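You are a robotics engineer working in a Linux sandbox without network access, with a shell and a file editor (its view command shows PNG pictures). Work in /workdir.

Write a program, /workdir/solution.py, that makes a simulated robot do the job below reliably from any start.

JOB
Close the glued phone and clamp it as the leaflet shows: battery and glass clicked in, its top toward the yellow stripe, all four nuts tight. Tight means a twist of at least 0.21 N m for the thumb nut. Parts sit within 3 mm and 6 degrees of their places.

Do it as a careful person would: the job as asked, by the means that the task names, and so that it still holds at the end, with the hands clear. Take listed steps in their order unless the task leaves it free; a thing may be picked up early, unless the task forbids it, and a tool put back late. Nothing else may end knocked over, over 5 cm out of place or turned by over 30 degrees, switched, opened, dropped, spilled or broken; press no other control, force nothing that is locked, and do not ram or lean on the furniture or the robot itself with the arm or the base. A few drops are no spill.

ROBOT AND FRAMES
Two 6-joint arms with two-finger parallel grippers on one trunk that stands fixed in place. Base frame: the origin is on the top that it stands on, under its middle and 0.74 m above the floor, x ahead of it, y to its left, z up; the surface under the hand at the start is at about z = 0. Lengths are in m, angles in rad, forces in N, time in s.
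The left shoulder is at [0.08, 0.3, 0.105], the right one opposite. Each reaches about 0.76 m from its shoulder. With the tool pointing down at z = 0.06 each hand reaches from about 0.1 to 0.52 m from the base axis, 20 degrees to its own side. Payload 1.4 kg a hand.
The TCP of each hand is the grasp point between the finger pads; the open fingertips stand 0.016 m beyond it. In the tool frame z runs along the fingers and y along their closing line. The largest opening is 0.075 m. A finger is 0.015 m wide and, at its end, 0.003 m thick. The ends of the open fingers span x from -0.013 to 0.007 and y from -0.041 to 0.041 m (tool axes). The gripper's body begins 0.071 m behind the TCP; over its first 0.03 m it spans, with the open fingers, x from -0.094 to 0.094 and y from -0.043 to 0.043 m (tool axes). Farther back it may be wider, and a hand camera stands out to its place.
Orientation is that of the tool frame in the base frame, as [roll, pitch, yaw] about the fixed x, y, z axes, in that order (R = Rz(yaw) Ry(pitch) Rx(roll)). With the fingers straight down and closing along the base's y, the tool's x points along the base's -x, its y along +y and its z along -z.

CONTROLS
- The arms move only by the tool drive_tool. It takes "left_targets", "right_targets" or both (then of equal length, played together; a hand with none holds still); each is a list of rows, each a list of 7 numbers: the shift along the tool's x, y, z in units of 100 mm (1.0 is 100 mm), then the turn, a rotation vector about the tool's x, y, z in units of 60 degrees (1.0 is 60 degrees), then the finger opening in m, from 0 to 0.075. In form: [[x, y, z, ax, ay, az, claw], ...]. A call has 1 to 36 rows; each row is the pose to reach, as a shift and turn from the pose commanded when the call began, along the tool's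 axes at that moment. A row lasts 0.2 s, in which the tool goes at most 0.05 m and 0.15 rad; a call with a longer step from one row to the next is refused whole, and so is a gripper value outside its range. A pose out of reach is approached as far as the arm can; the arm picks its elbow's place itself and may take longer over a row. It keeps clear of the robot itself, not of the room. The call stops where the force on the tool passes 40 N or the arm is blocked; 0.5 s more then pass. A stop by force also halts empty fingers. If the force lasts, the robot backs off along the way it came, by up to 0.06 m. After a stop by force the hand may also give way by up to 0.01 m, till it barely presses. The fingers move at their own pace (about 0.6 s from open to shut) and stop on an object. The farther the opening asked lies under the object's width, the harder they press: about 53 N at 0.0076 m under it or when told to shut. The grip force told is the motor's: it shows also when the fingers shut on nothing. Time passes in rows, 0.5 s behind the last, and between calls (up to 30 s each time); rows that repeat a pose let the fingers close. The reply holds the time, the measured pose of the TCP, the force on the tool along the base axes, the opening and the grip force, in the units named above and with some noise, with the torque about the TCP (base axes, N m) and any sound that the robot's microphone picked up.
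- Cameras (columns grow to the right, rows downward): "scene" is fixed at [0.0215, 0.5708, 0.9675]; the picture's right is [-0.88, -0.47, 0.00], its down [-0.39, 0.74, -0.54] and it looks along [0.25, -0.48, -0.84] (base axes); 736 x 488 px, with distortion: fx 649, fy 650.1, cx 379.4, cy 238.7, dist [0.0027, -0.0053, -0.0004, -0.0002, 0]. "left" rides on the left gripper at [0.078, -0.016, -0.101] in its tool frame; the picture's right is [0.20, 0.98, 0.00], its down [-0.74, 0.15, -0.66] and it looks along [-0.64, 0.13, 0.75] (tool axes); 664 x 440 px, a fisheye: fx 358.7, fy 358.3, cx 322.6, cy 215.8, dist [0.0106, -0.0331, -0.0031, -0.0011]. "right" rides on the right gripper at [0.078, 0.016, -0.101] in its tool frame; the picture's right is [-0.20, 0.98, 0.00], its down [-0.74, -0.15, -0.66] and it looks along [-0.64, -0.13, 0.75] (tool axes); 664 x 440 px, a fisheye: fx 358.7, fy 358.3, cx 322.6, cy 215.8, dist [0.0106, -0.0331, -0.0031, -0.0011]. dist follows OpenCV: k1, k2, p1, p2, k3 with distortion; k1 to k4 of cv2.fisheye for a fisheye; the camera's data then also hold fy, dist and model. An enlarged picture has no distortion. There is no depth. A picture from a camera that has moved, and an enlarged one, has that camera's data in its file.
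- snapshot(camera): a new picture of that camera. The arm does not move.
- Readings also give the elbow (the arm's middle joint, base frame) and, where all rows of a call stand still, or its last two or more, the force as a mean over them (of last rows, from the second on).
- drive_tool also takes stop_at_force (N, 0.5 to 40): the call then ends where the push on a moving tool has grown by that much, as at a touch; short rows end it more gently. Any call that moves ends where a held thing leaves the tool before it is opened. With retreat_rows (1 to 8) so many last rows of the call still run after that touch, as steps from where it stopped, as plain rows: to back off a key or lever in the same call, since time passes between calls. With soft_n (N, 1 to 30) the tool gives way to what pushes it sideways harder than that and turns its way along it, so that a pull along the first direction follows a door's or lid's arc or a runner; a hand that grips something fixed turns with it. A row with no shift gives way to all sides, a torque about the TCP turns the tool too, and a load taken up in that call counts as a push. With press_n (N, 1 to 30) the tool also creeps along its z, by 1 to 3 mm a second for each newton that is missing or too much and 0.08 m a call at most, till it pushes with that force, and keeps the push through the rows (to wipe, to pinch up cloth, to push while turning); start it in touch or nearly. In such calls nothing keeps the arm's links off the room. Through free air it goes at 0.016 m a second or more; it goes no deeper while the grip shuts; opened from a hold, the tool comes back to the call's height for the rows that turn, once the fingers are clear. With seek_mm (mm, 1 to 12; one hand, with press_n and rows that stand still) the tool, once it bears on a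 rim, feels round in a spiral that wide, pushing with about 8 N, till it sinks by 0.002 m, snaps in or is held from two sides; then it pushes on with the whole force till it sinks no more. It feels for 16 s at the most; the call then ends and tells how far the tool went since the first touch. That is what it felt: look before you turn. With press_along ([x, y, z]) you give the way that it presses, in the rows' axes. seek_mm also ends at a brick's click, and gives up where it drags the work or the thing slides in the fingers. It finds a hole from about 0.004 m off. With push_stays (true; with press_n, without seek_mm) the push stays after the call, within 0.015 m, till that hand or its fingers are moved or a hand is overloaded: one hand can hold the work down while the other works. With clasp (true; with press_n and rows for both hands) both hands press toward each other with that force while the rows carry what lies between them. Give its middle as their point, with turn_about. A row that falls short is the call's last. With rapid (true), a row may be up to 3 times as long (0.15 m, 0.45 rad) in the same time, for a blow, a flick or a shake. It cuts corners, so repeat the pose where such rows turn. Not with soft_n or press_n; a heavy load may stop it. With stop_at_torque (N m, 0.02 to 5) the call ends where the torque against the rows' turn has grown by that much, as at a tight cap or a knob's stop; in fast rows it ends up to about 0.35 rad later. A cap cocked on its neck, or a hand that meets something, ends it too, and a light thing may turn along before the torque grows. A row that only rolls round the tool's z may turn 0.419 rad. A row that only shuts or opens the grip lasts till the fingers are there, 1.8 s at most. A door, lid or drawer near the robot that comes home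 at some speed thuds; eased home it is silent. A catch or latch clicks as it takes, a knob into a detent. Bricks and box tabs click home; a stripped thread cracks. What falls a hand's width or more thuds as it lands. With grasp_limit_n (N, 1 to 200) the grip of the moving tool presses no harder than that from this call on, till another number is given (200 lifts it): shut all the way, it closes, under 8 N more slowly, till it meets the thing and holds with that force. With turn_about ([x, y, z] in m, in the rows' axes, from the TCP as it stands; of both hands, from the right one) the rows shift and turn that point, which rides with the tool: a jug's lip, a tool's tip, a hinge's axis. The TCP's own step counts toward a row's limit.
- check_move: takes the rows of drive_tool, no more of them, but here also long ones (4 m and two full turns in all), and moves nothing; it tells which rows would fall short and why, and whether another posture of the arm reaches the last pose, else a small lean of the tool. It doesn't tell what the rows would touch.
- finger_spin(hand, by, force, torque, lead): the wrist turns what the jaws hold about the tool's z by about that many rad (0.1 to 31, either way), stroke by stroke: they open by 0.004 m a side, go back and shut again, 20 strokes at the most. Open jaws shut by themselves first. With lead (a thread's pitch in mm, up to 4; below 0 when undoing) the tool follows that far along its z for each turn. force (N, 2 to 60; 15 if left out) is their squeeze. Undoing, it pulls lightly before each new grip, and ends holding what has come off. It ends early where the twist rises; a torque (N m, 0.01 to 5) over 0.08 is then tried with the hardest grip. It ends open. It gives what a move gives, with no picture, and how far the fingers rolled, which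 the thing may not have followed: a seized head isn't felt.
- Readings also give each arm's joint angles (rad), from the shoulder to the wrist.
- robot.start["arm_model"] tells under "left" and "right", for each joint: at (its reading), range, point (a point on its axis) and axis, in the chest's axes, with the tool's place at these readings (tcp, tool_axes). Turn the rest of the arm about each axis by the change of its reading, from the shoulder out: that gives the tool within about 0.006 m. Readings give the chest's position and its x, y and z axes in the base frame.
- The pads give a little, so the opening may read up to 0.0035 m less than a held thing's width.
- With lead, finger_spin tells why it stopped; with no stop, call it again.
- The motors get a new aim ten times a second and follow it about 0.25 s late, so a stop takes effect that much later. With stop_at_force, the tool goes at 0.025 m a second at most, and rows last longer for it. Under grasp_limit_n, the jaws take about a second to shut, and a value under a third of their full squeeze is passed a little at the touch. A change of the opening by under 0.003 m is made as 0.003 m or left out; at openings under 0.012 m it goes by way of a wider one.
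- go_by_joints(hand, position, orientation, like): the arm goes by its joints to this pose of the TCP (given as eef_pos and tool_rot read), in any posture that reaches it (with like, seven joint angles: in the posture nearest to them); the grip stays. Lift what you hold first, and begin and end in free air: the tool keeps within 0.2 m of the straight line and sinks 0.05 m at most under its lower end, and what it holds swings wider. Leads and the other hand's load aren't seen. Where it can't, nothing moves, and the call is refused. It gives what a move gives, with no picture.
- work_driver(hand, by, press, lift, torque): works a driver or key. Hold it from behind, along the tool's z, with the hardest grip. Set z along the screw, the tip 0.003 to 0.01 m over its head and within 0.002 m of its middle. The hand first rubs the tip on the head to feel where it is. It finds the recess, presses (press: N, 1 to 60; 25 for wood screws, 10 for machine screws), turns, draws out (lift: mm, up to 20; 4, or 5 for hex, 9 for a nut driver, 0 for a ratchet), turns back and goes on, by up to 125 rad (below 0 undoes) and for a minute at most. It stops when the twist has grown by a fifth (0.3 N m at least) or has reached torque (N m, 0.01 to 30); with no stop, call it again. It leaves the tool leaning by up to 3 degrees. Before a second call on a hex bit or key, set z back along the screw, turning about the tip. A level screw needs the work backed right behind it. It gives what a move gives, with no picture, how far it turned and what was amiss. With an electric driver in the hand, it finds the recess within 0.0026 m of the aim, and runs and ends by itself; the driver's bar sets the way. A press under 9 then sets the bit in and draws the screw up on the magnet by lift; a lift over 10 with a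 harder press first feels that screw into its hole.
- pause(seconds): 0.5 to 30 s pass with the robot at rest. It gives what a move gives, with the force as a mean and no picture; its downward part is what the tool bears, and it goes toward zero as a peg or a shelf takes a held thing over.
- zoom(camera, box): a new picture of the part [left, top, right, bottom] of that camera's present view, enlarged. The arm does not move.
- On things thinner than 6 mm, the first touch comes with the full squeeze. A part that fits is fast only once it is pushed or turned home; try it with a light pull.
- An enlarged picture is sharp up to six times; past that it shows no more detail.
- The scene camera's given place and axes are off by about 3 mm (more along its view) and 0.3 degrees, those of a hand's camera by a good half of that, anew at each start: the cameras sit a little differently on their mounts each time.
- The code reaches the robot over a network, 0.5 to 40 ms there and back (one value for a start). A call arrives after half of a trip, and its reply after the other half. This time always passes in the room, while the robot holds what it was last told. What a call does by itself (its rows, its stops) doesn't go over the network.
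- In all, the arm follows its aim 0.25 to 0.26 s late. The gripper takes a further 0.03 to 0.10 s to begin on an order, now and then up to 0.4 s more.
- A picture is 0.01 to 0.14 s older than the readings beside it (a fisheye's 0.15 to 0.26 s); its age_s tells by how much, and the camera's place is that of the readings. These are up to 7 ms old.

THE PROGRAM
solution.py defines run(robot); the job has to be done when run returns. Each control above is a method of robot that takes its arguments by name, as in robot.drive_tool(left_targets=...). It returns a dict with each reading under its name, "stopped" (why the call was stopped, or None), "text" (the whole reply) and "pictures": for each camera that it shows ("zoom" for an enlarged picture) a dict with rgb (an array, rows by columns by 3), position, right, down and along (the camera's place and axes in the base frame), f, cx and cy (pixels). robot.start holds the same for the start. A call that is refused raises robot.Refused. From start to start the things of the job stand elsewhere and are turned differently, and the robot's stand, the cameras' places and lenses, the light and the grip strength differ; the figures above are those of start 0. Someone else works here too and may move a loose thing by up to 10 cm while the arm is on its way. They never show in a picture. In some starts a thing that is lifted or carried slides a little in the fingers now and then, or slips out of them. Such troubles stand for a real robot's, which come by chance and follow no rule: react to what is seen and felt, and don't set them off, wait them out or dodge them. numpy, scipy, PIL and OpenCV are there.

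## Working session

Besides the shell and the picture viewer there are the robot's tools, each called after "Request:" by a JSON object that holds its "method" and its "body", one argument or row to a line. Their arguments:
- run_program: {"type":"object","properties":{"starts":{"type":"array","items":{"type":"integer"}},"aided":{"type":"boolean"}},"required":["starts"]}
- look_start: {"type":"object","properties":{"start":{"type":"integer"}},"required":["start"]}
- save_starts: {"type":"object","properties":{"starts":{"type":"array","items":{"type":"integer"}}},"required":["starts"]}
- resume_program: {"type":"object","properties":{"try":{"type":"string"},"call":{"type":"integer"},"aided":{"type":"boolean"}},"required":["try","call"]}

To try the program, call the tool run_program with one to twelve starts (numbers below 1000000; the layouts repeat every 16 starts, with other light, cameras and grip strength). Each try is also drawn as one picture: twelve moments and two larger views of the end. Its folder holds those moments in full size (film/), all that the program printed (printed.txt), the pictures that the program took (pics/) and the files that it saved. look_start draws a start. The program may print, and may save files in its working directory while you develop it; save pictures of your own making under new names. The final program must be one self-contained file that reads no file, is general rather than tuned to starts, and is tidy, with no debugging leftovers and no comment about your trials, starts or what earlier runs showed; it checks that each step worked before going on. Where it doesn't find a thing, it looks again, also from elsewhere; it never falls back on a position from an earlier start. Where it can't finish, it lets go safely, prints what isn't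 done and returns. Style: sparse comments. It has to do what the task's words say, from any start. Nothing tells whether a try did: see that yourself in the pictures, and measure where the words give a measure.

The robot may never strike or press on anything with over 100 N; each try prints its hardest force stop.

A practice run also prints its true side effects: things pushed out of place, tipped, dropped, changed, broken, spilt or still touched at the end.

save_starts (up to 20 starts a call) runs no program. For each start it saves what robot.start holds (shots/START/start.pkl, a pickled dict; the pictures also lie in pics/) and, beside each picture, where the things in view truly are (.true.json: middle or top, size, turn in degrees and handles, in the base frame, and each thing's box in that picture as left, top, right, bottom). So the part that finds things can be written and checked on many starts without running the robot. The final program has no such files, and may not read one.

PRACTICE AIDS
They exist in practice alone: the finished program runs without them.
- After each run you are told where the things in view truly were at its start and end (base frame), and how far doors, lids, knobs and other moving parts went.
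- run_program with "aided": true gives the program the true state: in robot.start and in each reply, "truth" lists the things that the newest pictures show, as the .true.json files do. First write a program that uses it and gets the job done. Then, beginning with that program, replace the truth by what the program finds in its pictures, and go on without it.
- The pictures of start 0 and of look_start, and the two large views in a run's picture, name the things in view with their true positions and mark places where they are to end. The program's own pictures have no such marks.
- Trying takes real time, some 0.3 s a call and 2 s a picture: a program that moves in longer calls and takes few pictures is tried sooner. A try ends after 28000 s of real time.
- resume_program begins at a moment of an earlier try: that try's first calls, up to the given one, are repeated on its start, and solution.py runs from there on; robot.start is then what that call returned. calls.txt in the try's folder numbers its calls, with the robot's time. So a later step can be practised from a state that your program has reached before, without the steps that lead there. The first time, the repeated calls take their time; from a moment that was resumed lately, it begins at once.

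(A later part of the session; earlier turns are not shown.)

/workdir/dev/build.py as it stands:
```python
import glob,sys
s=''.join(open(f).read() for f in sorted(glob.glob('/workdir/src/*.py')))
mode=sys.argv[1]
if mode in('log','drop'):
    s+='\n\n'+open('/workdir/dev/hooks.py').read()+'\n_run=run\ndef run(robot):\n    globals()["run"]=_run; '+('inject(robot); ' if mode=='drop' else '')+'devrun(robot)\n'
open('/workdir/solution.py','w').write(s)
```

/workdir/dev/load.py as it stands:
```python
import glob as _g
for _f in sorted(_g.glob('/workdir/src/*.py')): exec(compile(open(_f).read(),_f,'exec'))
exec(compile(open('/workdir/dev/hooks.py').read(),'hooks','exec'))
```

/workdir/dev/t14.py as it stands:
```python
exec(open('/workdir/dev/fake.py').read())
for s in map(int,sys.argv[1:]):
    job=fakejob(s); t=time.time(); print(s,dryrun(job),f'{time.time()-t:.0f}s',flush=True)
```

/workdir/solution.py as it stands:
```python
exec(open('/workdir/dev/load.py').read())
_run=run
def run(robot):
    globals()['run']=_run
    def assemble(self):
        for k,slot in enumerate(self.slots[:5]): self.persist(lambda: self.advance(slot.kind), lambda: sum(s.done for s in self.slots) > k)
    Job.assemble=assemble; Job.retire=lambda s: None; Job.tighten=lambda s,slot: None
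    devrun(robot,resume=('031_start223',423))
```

```bash
cd /workdir; grep -E "TAKE|TROUBLE|confirm|FORGET|SET_DOWN|INSERT|STOP|PRESS|see_seat" runs/032_start223/log.txt | cut -c1-150; ls runs/031_start216 | grep -E "state_7[0-9][0-9]"
```

```text
[423] TAKE <glass left tilt 20 w 58 cost 2.0 at [474. 128.   8.] -> slot 4>
[440] TROUBLE Trouble missed the grip in take g
[444] TAKE <glass left tilt 0 w 58 cost 3.5 at [474. 128.   9.] -> table [220.  60.]>
[462] TROUBLE Trouble missed the grip in take g
[466] TAKE <glass left tilt 0 w 58 cost 4.7 at [474. 128.   9.] -> table [360. 360.]>
[478] SET_DOWN left [360. 360.   0.]
[490] TAKE <glass left tilt 15 w 58 cost 4.1 at [359. 360.   0.] -> slot 4>
[505] INSERT left slot4:glass [0. 0. 0.]
[528]  = see_seat [-0.37  0.03 -0.1   0.04 -0.07 -0.16] | left slot4:glass [1.  1.  0.3 0.2 0.2 1. ]
[528] PRESS slot4:glass 0
[547]  = see_seat [ 0.06 -0.13 -1.4  -0.01 -0.04 -0.11] | right slot4:glass [1.  1.  0.3 0.2 0.2 1. ]
state_729.pkl
state_731.pkl
state_752.pkl
state_771.pkl
```

```bash
cd /workdir && ls && ls src dev && wc -l src/*.py && python3 dev/build.py final && python3 -m py_compile solution.py && wc solution.py
```

```text
__pycache__
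dev
pics
runs
shots
solution.py
src
src_v1
start0
dev:
all16.sh
build.py
cal.pkl
devlib.py
dry.py
ed.py
exp.py
fake.py
final_v1.py
hooks.py
layouts.py
load.py
plot.py
pshapes.py
r_glass.py
r_phone.py
refine.py
rep.sh
res.sh
sheet.py
sheet2.py
show.py
src_v1
src_v2
stub.py
t1.py
t10.py
t11.py
t12.py
t13.py
t14.py
t15.py
t16.py
t17.py
t18.py
t19.py
t2.py
t20.py
t21.py
t22.py
t23.py
t24.py
t25.py
t26.py
t27.py
t28.py
t29.py
t3.py
t30.py
t31.py
t32.py
t33.py
t34.py
t35.py
t36.py
t37.py
t38.py
t39.py
t4.py
t5.py
t6.py
t7.py
t8.py
t9.py
vis.py
walk.pkl

src:
a_geom.py
b_vision.py
c_parts.py
d_arm.py
e_plan.py
f_find.py
g_bench.py
gg_survey.py
h_job.py
i_fasten.py
   162 src/a_geom.py
   331 src/b_vision.py
   231 src/c_parts.py
   321 src/d_arm.py
   176 src/e_plan.py
    58 src/f_find.py
   184 src/g_bench.py
   251 src/gg_survey.py
   308 src/h_job.py
   265 src/i_fasten.py
  2287 total
  2287  14311 109886 solution.py
```

```bash
cd /workdir && (time timeout 550 python3 dev/t14.py 0 1 2 3 4 5 6 7 2>&1 | tail -30) 
```

```text
0 barl25/2.9 nutl0/0.0[225@-5] nutr0/0.0[230@0] nutl10/0.3[205@-5] nutr15/0.8[144@-35] 4s
1 >cral0/4.2 >phor5/4.4 >glal0/3.5 slel30/2.8 >barl0/4.2 nutr0/0.0[234@-5] nutr0/0.0[244@-5] nutr0/0.1[230@0] nutr0/2.3[214@-5] 7s
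2 phor35/4.3 >glal0/3.5 slel30/2.8 sler-20/4.1 ?sleeve >barl0/4.6 nutr0/0.0[230@-5] nutr5/0.1[230@-5] nutl25/1.9[210@-5] >nutr-25/5.7 nutr25/1.9[115@-35] 7s
3 cral20/1.8 barl15/2.0 nutl0/0.0[225@0] nutr5/0.1[234@0] nutl10/0.4[155@-10] nutr15/1.0[140@-29] 4s
4 >glal-10/4.0 ?sleeve >barl0/4.0 nutr0/0.0[234@-5] nutr0/0.0[249@-10] nutr5/0.1[214@-5] nutr15/0.8[180@-10] 5s
5 crar-5/4.1 ?sleeve barr5/1.7 barr25/2.9 nutr0/0.0[255@-14] nutr0/0.0[239@-10] nutr-10/1.0[249@-20] >nutl0/3.2 nutr0/0.0[220@0] 5s
6 barr-10/2.3 nutl0/0.0[234@-5] nutl0/0.0[220@0] nutr5/0.1[205@-5] nutr25/2.6[140@-29] 4s
7 >crar0/4.6 cral30/2.8 phol-10/1.6 slel-20/1.9 ?sleeve ?sleeve barl25/2.9 nutr0/0.1[230@0] nutl10/0.3[210@-5] nutl20/1.2[130@-29] >nutr-25/5.5 nutr20/1.2[124@-25] 4s
real	0m51.659s
user	0m50.781s
sys	0m0.872s
```

```bash
cd /workdir && sed -n 1,520p solution.py
```

```text
from collections import Counter, namedtuple
from functools import lru_cache

import cv2
import numpy as np
from scipy.spatial import ConvexHull
from scipy.spatial.transform import Rotation

MM = 0.001
DEG = np.pi / 180
UP = np.array([0.0, 0.0, 1.0])
UNITS = np.array([MM] * 3 + [DEG] * 3)


# ---------------------------------------------------------------- geometry

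def pose(R=None, p=None):
    T = np.eye(4)
    if R is not None:
        T[:3, :3] = R
    if p is not None:
        T[:3, 3] = p
    return T


def shift(x, y, z):
    return pose(p=(x, y, z))


def turn(axis, a):
    i, j = ((1, 2), (2, 0), (0, 1))["xyz".index(axis)]
    T = np.zeros(np.shape(a) + (4, 4)) + np.eye(4)
    T[..., i, i] = T[..., j, j] = np.cos(a)
    T[..., j, i] = np.sin(a)
    T[..., i, j] = -T[..., j, i]
    return T


def flat(x, y, z, yaw):
    return shift(x, y, z) @ turn("z", yaw)


def inv(T):
    return pose(T[:3, :3].T, -T[:3, :3].T @ T[:3, 3])


def apply(T, pts):
    return np.asarray(pts, float) @ T[:3, :3].T + T[:3, 3]


def rotmat(v):
    return cv2.Rodrigues(np.array(v, float))[0]


def rotvec(R):
    return Rotation.from_matrix(R[:3, :3]).as_rotvec()


def step(v):
    return pose(rotmat(v[3:]), v[:3])


def unstep(T):
    return np.r_[T[:3, 3], rotvec(T)]


def wrap(a, period=2 * np.pi):
    return (a + period / 2) % period - period / 2


def unit(v):
    return v / (np.linalg.norm(v, axis=-1, keepdims=True) + 1e-12)


def norm(v):
    return float(np.linalg.norm(v))


def yaw_of(T):
    return float(np.arctan2(T[1, 0] - T[0, 1], T[0, 0] + T[1, 1]))


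def tilt_of(T):
    return float(np.arccos(np.clip(T[2, 2], -1, 1)))


def raised(T, dz):
    return shift(0, 0, dz) @ T


def easing(rows):
    """Shares of a way that takes so many rows at full speed, with a gentle start and end."""
    n = int(rows) + 3
    speed = np.minimum(np.minimum(np.arange(1, n + 1), np.arange(n, 0, -1)) / 3, 1)
    return np.cumsum(speed) / speed.sum()


def blend(A, B, s):
    return pose(A[:3, :3] @ rotmat(s * rotvec(inv(A) @ B)), (1 - s) * A[:3, 3] + s * B[:3, 3])


# ---------------------------------------------------------------- arm kinematics

ROOT = {"left": np.array([0.06, 0.3, 0.1051]), "right": np.array([0.06, -0.3, 0.1051])}
SHOULDER, UPPER, FORE, FORE_BEND, WRIST = 0.02, 0.264, 0.2522, 0.2402, 0.0741
TOOL = shift(0.044, 0, 0.1662)
Q_LOW = np.array([-2.5, -1.53, 0.56, -1.535, -1.53, -2.059])
Q_HIGH = np.array([2.5, 2.05, 3.05, 1.535, 1.53, 2.059])


def links(side, q):
    """Frames at the six joints, then the tool, for one or many postures."""
    q = np.transpose(q)
    a = shift(*ROOT[side]) @ turn("z", q[0])
    b = a @ shift(SHOULDER, 0, 0) @ turn("y", q[1])
    c = b @ shift(0, 0, UPPER) @ turn("y", q[2] - FORE_BEND)
    d = c @ shift(0, 0, FORE) @ turn("y", q[3] + FORE_BEND)
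    e = d @ shift(0, 0, WRIST) @ turn("x", q[4])
    f = e @ turn("z", q[5])
    return a, b, c, d, e, f, f @ TOOL


def forward(side, q):
    return links(side, q)[-1]


def inverse(side, T):
    """Joint angles of the elbow-up posture for one or many poses; NaN beyond the arm's length."""
    W = T @ inv(TOOL)
    x, y, z = np.moveaxis(W[..., :3, 3] - ROOT[side], -1, 0)
    az = np.arctan2(y, x)
    cos, sin = np.cos(az)[..., None], np.sin(az)[..., None]
    out, across = cos * W[..., 0, :3] + sin * W[..., 1, :3], cos * W[..., 1, :3] - sin * W[..., 0, :3]
    pitch = np.arctan2(out[..., 2], W[..., 2, 2]) % (2 * np.pi)
    side_lean = -np.arcsin(np.clip(across[..., 2], -1, 1))
    roll = np.arctan2(across[..., 0], across[..., 1])
    r = np.hypot(x, y) - SHOULDER - WRIST * np.sin(pitch)
    h = z - WRIST * np.cos(pitch)
    c = (r * r + h * h - UPPER ** 2 - FORE ** 2) / (2 * UPPER * FORE)
    bend = np.arccos(np.where(np.abs(c) < 0.995, c, np.nan))
    lift = np.arctan2(r, h) - np.arctan2(FORE * np.sin(bend), UPPER + FORE * c)
    elbow = bend + FORE_BEND
    return np.stack([az, lift, elbow, pitch - lift - elbow, side_lean, roll], -1)


def leeway(q):
    """Smallest distance of a joint from its limits, in rad."""
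    return np.nan_to_num(np.minimum(q - Q_LOW, Q_HIGH - q).min(-1), nan=-1.0)


def jacobian(side, q, point):
    """Motion (shift, turn; base axes) per joint motion of a point given in the tool's frame."""
    frames = links(side, q)
    tip = apply(frames[-1], point)
    axes = np.array([F[:3, k] for F, k in zip(frames, (2, 1, 1, 1, 0, 2))])
    arms = tip - np.array([F[:3, 3] for F in frames[:6]])
    return np.vstack([np.cross(axes, arms).T, axes.T])


def tool_down(p, yaw, tilt=0.0):
    """Tool pose at p: the camera looks toward yaw, the fingers lean that way by tilt."""
    return flat(*p, yaw) @ turn("y", np.pi - tilt)


# ---------------------------------------------------------------- pictures

class Picture:
    def __init__(self, data):
        self.rgb = data["rgb"]
        self.focal = np.array([data["f"], data.get("fy", data["f"])], float)
        self.centre = np.array([data["cx"], data["cy"]], float)
        self.fisheye = data.get("model") == "fisheye"
        self.dist = np.array(data.get("dist", np.zeros(5)), float)
        u, _, vt = np.linalg.svd(np.array([data["right"], data["down"], data["along"]]).T)
        self.pose = pose(u @ vt, data["position"])
        self.size = np.array(self.rgb.shape[1::-1])
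        self.blurs = {}

    def warp(self, r):
        k = self.dist
        if not self.fisheye:
            return r * (1 + k[0] * r ** 2 + k[1] * r ** 4)
        t = np.arctan(r)
        return t * (1 + t * t * (k[0] + t * t * (k[1] + t * t * (k[2] + t * t * k[3]))))

    def project(self, X):
        """Pixels of points given in the camera's frame."""
        X = np.asarray(X, float)
        xy = X[..., :2] / np.maximum(X[..., 2:], 0.3 * np.linalg.norm(X, axis=-1, keepdims=True))
        r = np.linalg.norm(xy, axis=-1, keepdims=True) + 1e-12
        return xy / r * self.warp(r) * self.focal + self.centre

    def rays(self, uv):
        xy = (np.asarray(uv, float) - self.centre) / self.focal
        d = np.linalg.norm(xy, axis=-1, keepdims=True) + 1e-12
        if self.fisheye or self.dist.any():
            table = np.tan(np.linspace(0, 1.25, 600))
            xy = xy / d * np.interp(d, self.warp(table), table)
        return unit(np.concatenate([xy, np.ones_like(d)], -1))

    def shows(self, X, margin=2.0):
        uv = self.project(X)
        ahead = X[..., 2] > 0.52 * np.linalg.norm(X, axis=-1)
        return ahead & (uv > margin).all(-1) & (uv < self.size - 1 - margin).all(-1)

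    def blurred(self, sigma):
        if sigma not in self.blurs:
            self.blurs[sigma] = cv2.GaussianBlur(self.rgb.astype(np.float32), (0, 0), sigma)
        return self.blurs[sigma]


# ---------------------------------------------------------------- shapes

# A cue weighs the change of log colour across an edge; it is positive toward the part.
BRIGHT = np.array([1, 1, 1]) / 3
WHITE = np.array([0.0, 0.2, 0.8])
GREEN = np.array([-0.7, 1.0, -0.3])
BLUE = np.array([-1.0, 0.0, 1.0])
YELLOW = np.array([0.5, 0.5, -1.0])
COPPER = np.array([1.0, -0.5, -0.5])
DARK = np.array([-1.0, 0.0, 0.0])
ANY = np.zeros(3)


def rect(x0, x1, y0, y1):
    return np.array([[x0, y0], [x1, y0], [x1, y1], [x0, y1]], float)


def ring(x, y, r, n=16):
    a = (np.arange(n) + 0.5) * 2 * np.pi / n
    return np.c_[x + r * np.cos(a), y + r * np.sin(a)]


def rounded(hx, hy, r, n=3):
    a = np.linspace(0, np.pi / 2, n + 1)
    return np.vstack([np.c_[sx * (hx - r) + r * np.cos(a + k * np.pi / 2), sy * (hy - r) + r * np.sin(a + k * np.pi / 2)]
                      for k, (sx, sy) in enumerate([(1, 1), (-1, 1), (-1, -1), (1, -1)])])


class Shape:
    """Edges to look for and convex solids that hide them; built in mm, kept in m."""

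    def __init__(self, spacing=2.0, graze=0.08):
        self.spacing, self.graze = spacing, graze
        self.edges = np.zeros((0, 8, 3))
        self.rods, self.axis = [], UP
        self.solids, self.hulls = [], []
        self.points = np.zeros((0, 3))

    def placed(self, T):
        """The shape turned over, so that either side of a crease may be the brighter one."""
        s = Shape(graze=0.0)
        s.edges = self.edges.copy()
        s.edges[(s.edges[:, 2] != s.edges[:, 3]).any(1), 7] *= ANY
        s.edges[:, :6] = s.edges[:, :6] @ T[:3, :3].T
        s.edges[:, 0] += T[:3, 3]
        s.rods, s.axis = [[*apply(T, rod[:3]), *rod[3:]] for rod in self.rods], T[:3, :3] @ self.axis
        for hull in self.hulls:
            s.solid(apply(T, hull) / MM)
        return s

    def edge(self, a, b, n1, n2, outer, crease):
        """Edge a-b with face 1 on its left; a cue of None leaves that case out."""
        a, b = np.array(a, float), np.array(b, float)
        d, length = unit(b - a), norm(b - a)
        count = max(1, int(length / self.spacing + 0.37))
        rows = np.zeros((count, 8, 3))
        rows[:, 0] = (a + np.outer((np.arange(count) + 0.5) / count, b - a)) * MM
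        cues = [np.full(3, np.nan) if c is None else c for c in (outer, crease)]
        rows[:, 1:] = [d, n1, n2, np.cross(n1, d), np.cross(d, n2), *cues]
        self.edges = np.concatenate([self.edges, rows])

    def solid(self, points):
        points = np.array(points, float) * MM
        planes = ConvexHull(points).equations
        self.solids.append(planes[np.unique(planes.round(6), axis=0, return_index=True)[1]])
        self.hulls.append(points)
        self.points = np.vstack([self.points, points])

    def block(self, poly, z0, z1):
        self.solid([[x, y, z] for x, y in poly for z in (z0, z1)])

    def rim(self, poly, z, outer, crease, up=1):
        for a, b in zip(poly, np.roll(poly, -1, 0)):
            side = unit(np.array([b[1] - a[1], a[0] - b[0], 0]))
            self.edge([*a, z], [*b, z], *((UP, side) if up > 0 else (side, -UP)), outer, crease)

    def corners(self, poly, z0, z1, outer):
        sides = unit(np.c_[(np.roll(poly, -1, 0) - poly)[:, ::-1] * [1, -1], np.zeros(len(poly))])
        for i, p in enumerate(poly):
            self.edge([*p, z0], [*p, z1], sides[i - 1], sides[i], outer, None)

    def prism(self, poly, z0, z1, outer, crease=BRIGHT):
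        self.block(poly, z0, z1)
        self.rim(poly, z1, outer, crease)
        self.rim(poly, z0, outer, None, up=-1)
        self.corners(poly, z0, z1, outer)

    def decal(self, poly, z, cue, up=1):
        for a, b in zip(poly[::up], np.roll(poly[::up], -1, 0)):
            self.edge([*a, z], [*b, z], up * UP, up * UP, None, cue)

    def hole(self, x, y, r, z, cue=-BRIGHT, up=1):
        self.decal(ring(x, y, r), z, cue, up)

    def rod(self, x, y, r, z0, z1, cue):
        count = max(1, int((z1 - z0) / self.spacing + 0.37))
        for z in z0 + (np.arange(count) + 0.5) / count * (z1 - z0):
            self.rods.append([x * MM, y * MM, z * MM, r * MM, *cue])

    def facing(self, eye):
        """Edge points turned to the eye: place, tangent, way into the part, cue."""
        P, D, n1, n2, f1, f2, outer, crease = self.edges.transpose(1, 0, 2)
        view = unit(eye - P)
        one, two = (n1 * view).sum(1), (n2 * view).sum(1)
        cue = np.where(((one > 0) & (two > 0))[:, None], crease, outer)
        keep = (np.maximum(one, two) > self.graze) & ~np.isnan(cue[:, 0])
        keep &= (np.minimum(one, two) <= 0) | (np.minimum(one, two) > self.graze)
        found = [np.stack([P, D, np.where((one > 0)[:, None], f1, f2), cue], 1)[keep]]
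        if self.rods:
            rods = np.array(self.rods)
            to = np.cross(self.axis, np.cross(eye - rods[:, :3], self.axis))
            c = np.minimum(rods[:, 3:4] / np.linalg.norm(to, axis=1, keepdims=True), 1)
            for sign in (1, -1):
                out = unit(to) * c + sign * np.cross(self.axis, unit(to)) * np.sqrt(1 - c * c)
                found.append(np.stack([rods[:, :3] + out * rods[:, 3:4], np.tile(self.axis, (len(rods), 1)), -out,
                                       rods[:, 4:]], 1)[c[:, 0] < 0.5])
        return np.concatenate(found)

    def hides(self, eye, P, grow):
        """Which of the points lie behind a solid."""
        hidden = np.zeros(len(P), bool)
        for planes in self.solids:
            room = grow - planes[:, 3] - planes[:, :3] @ eye
            rate = (P - eye) @ planes[:, :3].T
            t = room / np.where(np.abs(rate) < 1e-12, 1e-12, rate)
            first = np.where(rate < -1e-12, t, 0).max(1)
            last = np.where(rate > -1e-12, t, 1).min(1)
            hidden |= first < np.minimum(last, 1)
        return hidden


# ---------------------------------------------------------------- fitting shapes to pictures

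def loose(*sigma):
    """A spread from shifts in mm and turns in degrees."""
    return np.diag(UNITS * sigma)[:, np.array(sigma) > 0]


class Body:
    """A shape on its parent or the camera, free to leave its nominal pose by spread @ z with z about 1."""

    def __init__(self, shape, nominal, parent=None, spread=None, seen=True, margin=1.5 * MM):
        self.shape, self.nominal, self.parent, self.seen, self.margin = shape, nominal, parent, seen, margin
        self.spread = np.zeros((6, 0)) if spread is None else spread
        self.z = np.zeros(self.spread.shape[1])
        self.cov = np.eye(len(self.z))
        self.count = self.matched = self.shown = 0

    @property
    def delta(self):
        return self.spread @ self.z

    @property
    def local(self):
        return self.nominal @ step(self.delta)

    @property
    def pose(self):
        return self.local if self.parent is None else self.parent.pose @ self.local

    @property
    def chain(self):
        return [self] + ([] if self.parent is None else self.parent.chain)

    @property
    def support(self):
        return self.matched / max(self.count, 1)


class Edges:
    """The edge points of some bodies that a picture should show."""

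    def __init__(self, picture, bodies):
        self.picture = picture
        poses = [b.pose for b in bodies]
        rows, owner, facing = [np.zeros((0, 4, 3))], [np.zeros(0, int)], np.ones(len(bodies))
        for i, (b, T) in enumerate(zip(bodies, poses)):
            if b.shape is not None and b.seen:
                e = b.shape.facing(inv(T)[:3, 3])
                facing[i] = max(len(e), 1)
                e[:, :3] = e[:, :3] @ T[:3, :3].T
                e[:, 0] += T[:3, 3]
                rows.append(e[picture.shows(e[:, 0], 4)])
                owner.append(np.full(len(rows[-1]), i))
        rows, owner = np.concatenate(rows), np.concatenate(owner)
        roots = np.array([id(b.chain[-1]) for b in bodies])
        for b, T, root in zip(bodies, poses, roots):
            if b.shape is not None and b.shape.solids and len(rows):
                back, kin = inv(T), roots[owner] == root
                P, hidden = apply(back, rows[:, 0]), np.zeros(len(rows), bool)
                for group, grow in ((kin, -0.25 * MM), (~kin, b.margin)):
                    if group.any():
                        hidden[group] = b.shape.hides(back[:3, 3], P[group], grow)
                rows, owner = rows[~hidden], owner[~hidden]
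        self.shown = np.bincount(owner, minlength=len(bodies)) / facing
        X, eps = rows[:, 0], 1e-5
        uv = picture.project(X)
        slopes = np.stack([(picture.project(X + eps * a) - uv) / eps for a in np.eye(3)], -1)
        along = np.einsum("nij,nj->ni", slopes, rows[:, 1])
        normal = unit(along)[:, ::-1] * [1, -1]
        normal *= np.where((np.einsum("nij,nj->ni", slopes, rows[:, 2]) * normal).sum(1) < 0, -1, 1)[:, None]
        gain = np.einsum("ni,nij->nj", normal, slopes)
        self.X, self.uv, self.normal, self.gain, self.cue, self.owner = X, uv, normal, gain, rows[:, 3], owner
        self.weight = np.clip(np.linalg.norm(along, axis=1) / np.linalg.norm(gain, axis=1), 0.05, 1)
        self.pixel = max(1.0, float(np.sqrt(picture.focal[0] / 450)))

    def jacobian(self, bodies, columns):
        """Pixel shift along each normal per sigma of each freedom."""
        J = np.zeros((len(self.X), sum(len(c) for c in columns)))
        for b, cols in zip(bodies, columns):
            if len(cols):
                moved = np.array([any(a is b for a in other.chain) for other in bodies])[self.owner]
                T = b.pose
                axes = T[:3, :3] @ rotmat(b.delta[3:]).T
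                g = self.gain[moved]
                J[np.ix_(moved, cols)] = np.c_[g @ axes, np.cross(self.X[moved] - T[:3, 3], g) @ axes] @ b.spread
        return J

    def search(self, radius, keep=3):
        """The likeliest colour steps along each normal: offsets in pixels, and weights."""
        pace = float(max(0.7, 2.0 ** np.round(np.log2(radius / 14))))
        n = int(radius / pace) + 4
        t = np.arange(-n, n + 1) * pace
        side = self.normal[:, ::-1] * [1, -1]
        image, line = self.picture.blurred(max(0.7, 0.8 * pace)), 0
        for s in (-1.5, 0, 1.5):
            at = (self.uv + s * self.pixel * side)[:, None] + t[None, :, None] * self.normal[:, None]
            line = line + cv2.remap(image, at.astype(np.float32), None, cv2.INTER_LINEAR,
                                    borderMode=cv2.BORDER_REPLICATE) / 3
        slope = np.linalg.norm(line[:, 2:] - line[:, :-2], axis=2)[:, 1:-1]
        logs = np.log(line + 8)
        change = np.einsum("nlc,nc->nl", logs[:, 4:] - logs[:, :-4], self.cue.astype(np.float32))
        fits = np.where(self.cue.any(1)[:, None], np.clip(change / 0.12, 0, 1), 0.7)[:, 1:-1]
        before, mid, after = slope[:, :-2], slope[:, 1:-1], slope[:, 2:]
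        score = ((mid > before) & (mid >= after) & (mid > 3)) * fits * mid / (mid + 14)
        best = np.argsort(-score, axis=1)[:, :keep]
        fine = 0.5 * (before - after) / np.minimum(before - 2 * mid + after, -1e-3)
        offsets = t[3:-3][best] + pace * np.clip(np.take_along_axis(fine, best, 1), -0.5, 0.5)
        return offsets, np.take_along_axis(score, best, 1)


def fit(pictures, bodies, reach=(8, 3, 1.2)):
    """Moves the bodies onto the edges in pictures from one camera place; reach (mm) narrows pass by pass."""
    sizes = np.cumsum([0] + [len(b.z) for b in bodies])
    columns = [np.arange(a, b) for a, b in zip(sizes, sizes[1:])]
    z, H, seen = np.concatenate([b.z for b in bodies]), np.eye(sizes[-1]), []
    for far in reach:
        seen = [e for e in (Edges(p, bodies) for p in pictures) if len(e.X)]
        if not seen:
            break
        J, offsets, scores, wide, fine = [], [], [], [], []
        for e in seen:
            J.append(e.jacobian(bodies, columns))
            radius = max(far * MM * float(np.median(np.linalg.norm(e.gain, axis=1))), 3 * e.pixel)
            e.offsets, e.scores = e.search(radius)
            offsets.append(e.offsets)
            scores.append(e.scores)
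            fine.append(np.full(len(e.X), 0.6 * e.pixel))
            wide.append(np.clip(1.5 * np.linalg.norm(J[-1], axis=1), fine[-1], radius / 2))
        J, offsets, scores, wide, fine = map(np.concatenate, (J, offsets, scores, wide, fine))
        weight = np.concatenate([e.weight for e in seen])
        dz = np.zeros(len(z))
        for narrow in (1, 1, 0.7, 0.7, 0.5, 0.5, 0.35, 0.35, 0.25, 0.25):
            spread = np.maximum(wide * narrow, fine)
            miss = offsets - (J @ dz)[:, None]
            belief = scores * np.exp(-0.5 * (miss / spread[:, None]) ** 2)
            total = belief.sum(1) + 1e-9
            w = weight * total / (total + 0.15) / (2.5 * spread) ** 2
            H = np.eye(len(z)) + J.T @ (J * w[:, None])
            dz = np.linalg.solve(H, J.T @ (w * (belief * offsets).sum(1) / total) - z)
        z = z + dz
        for b, cols in zip(bodies, columns):
            b.z = z[cols]
    cov = np.linalg.inv(H)
    if seen:
        hit = ((np.abs(offsets - (J @ dz)[:, None]) < 2.2 * fine[:, None]) & (scores > 0.15)).any(1)
        owner = np.concatenate([e.owner for e in seen])
    for i, (b, cols) in enumerate(zip(bodies, columns)):
        b.cov = cov[np.ix_(cols, cols)]
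        b.count = float(weight[owner == i].sum()) if seen else 0
        b.matched = float(weight[hit & (owner == i)].sum()) if seen else 0
        b.shown = max((e.shown[i] for e in seen), default=0)


# ---------------------------------------------------------------- the parts (mm; z = 0 at the foot)

X_AXIS, Y_AXIS = np.eye(3)[:2]
STUDS = [(-42, -55), (42, 55), (42, -55), (-42, 55)]
PLATE, STUD_TOP = 15, 60


def mirrored(shape, sign, a, b, n1, n2, outer, crease):
    m = np.array([1, sign, 1])
    a, b = (a, b)[::sign]
    shape.edge(m * a, m * b, m * unit(np.array(n1, float)), m * unit(np.array(n2, float)), outer, crease)


def base_shape():
    s = Shape(3.0, graze=0.4)
    s.prism(rect(-95, 95, -70, 70), 0.5, 14.5, DARK, None)
    s.decal(rect(-90.1, -82, -60, 60), 15.1, YELLOW)
    s.spacing = 1.5
    for x, y in STUDS:
        s.block(ring(x, y, 2.5, 8), PLATE, STUD_TOP)
        s.rod(x, y, 3, 46, 59, ANY)
        s.rod(x, y, 2.7, 20, 43, ANY)
        s.decal(ring(x, y, 2.2, 10), 60.3, ANY)
        s.decal(ring(np.sign(x) * 42.7, np.sign(y) * 18, 1.4, 8), 22.3, BRIGHT)
    return s
```

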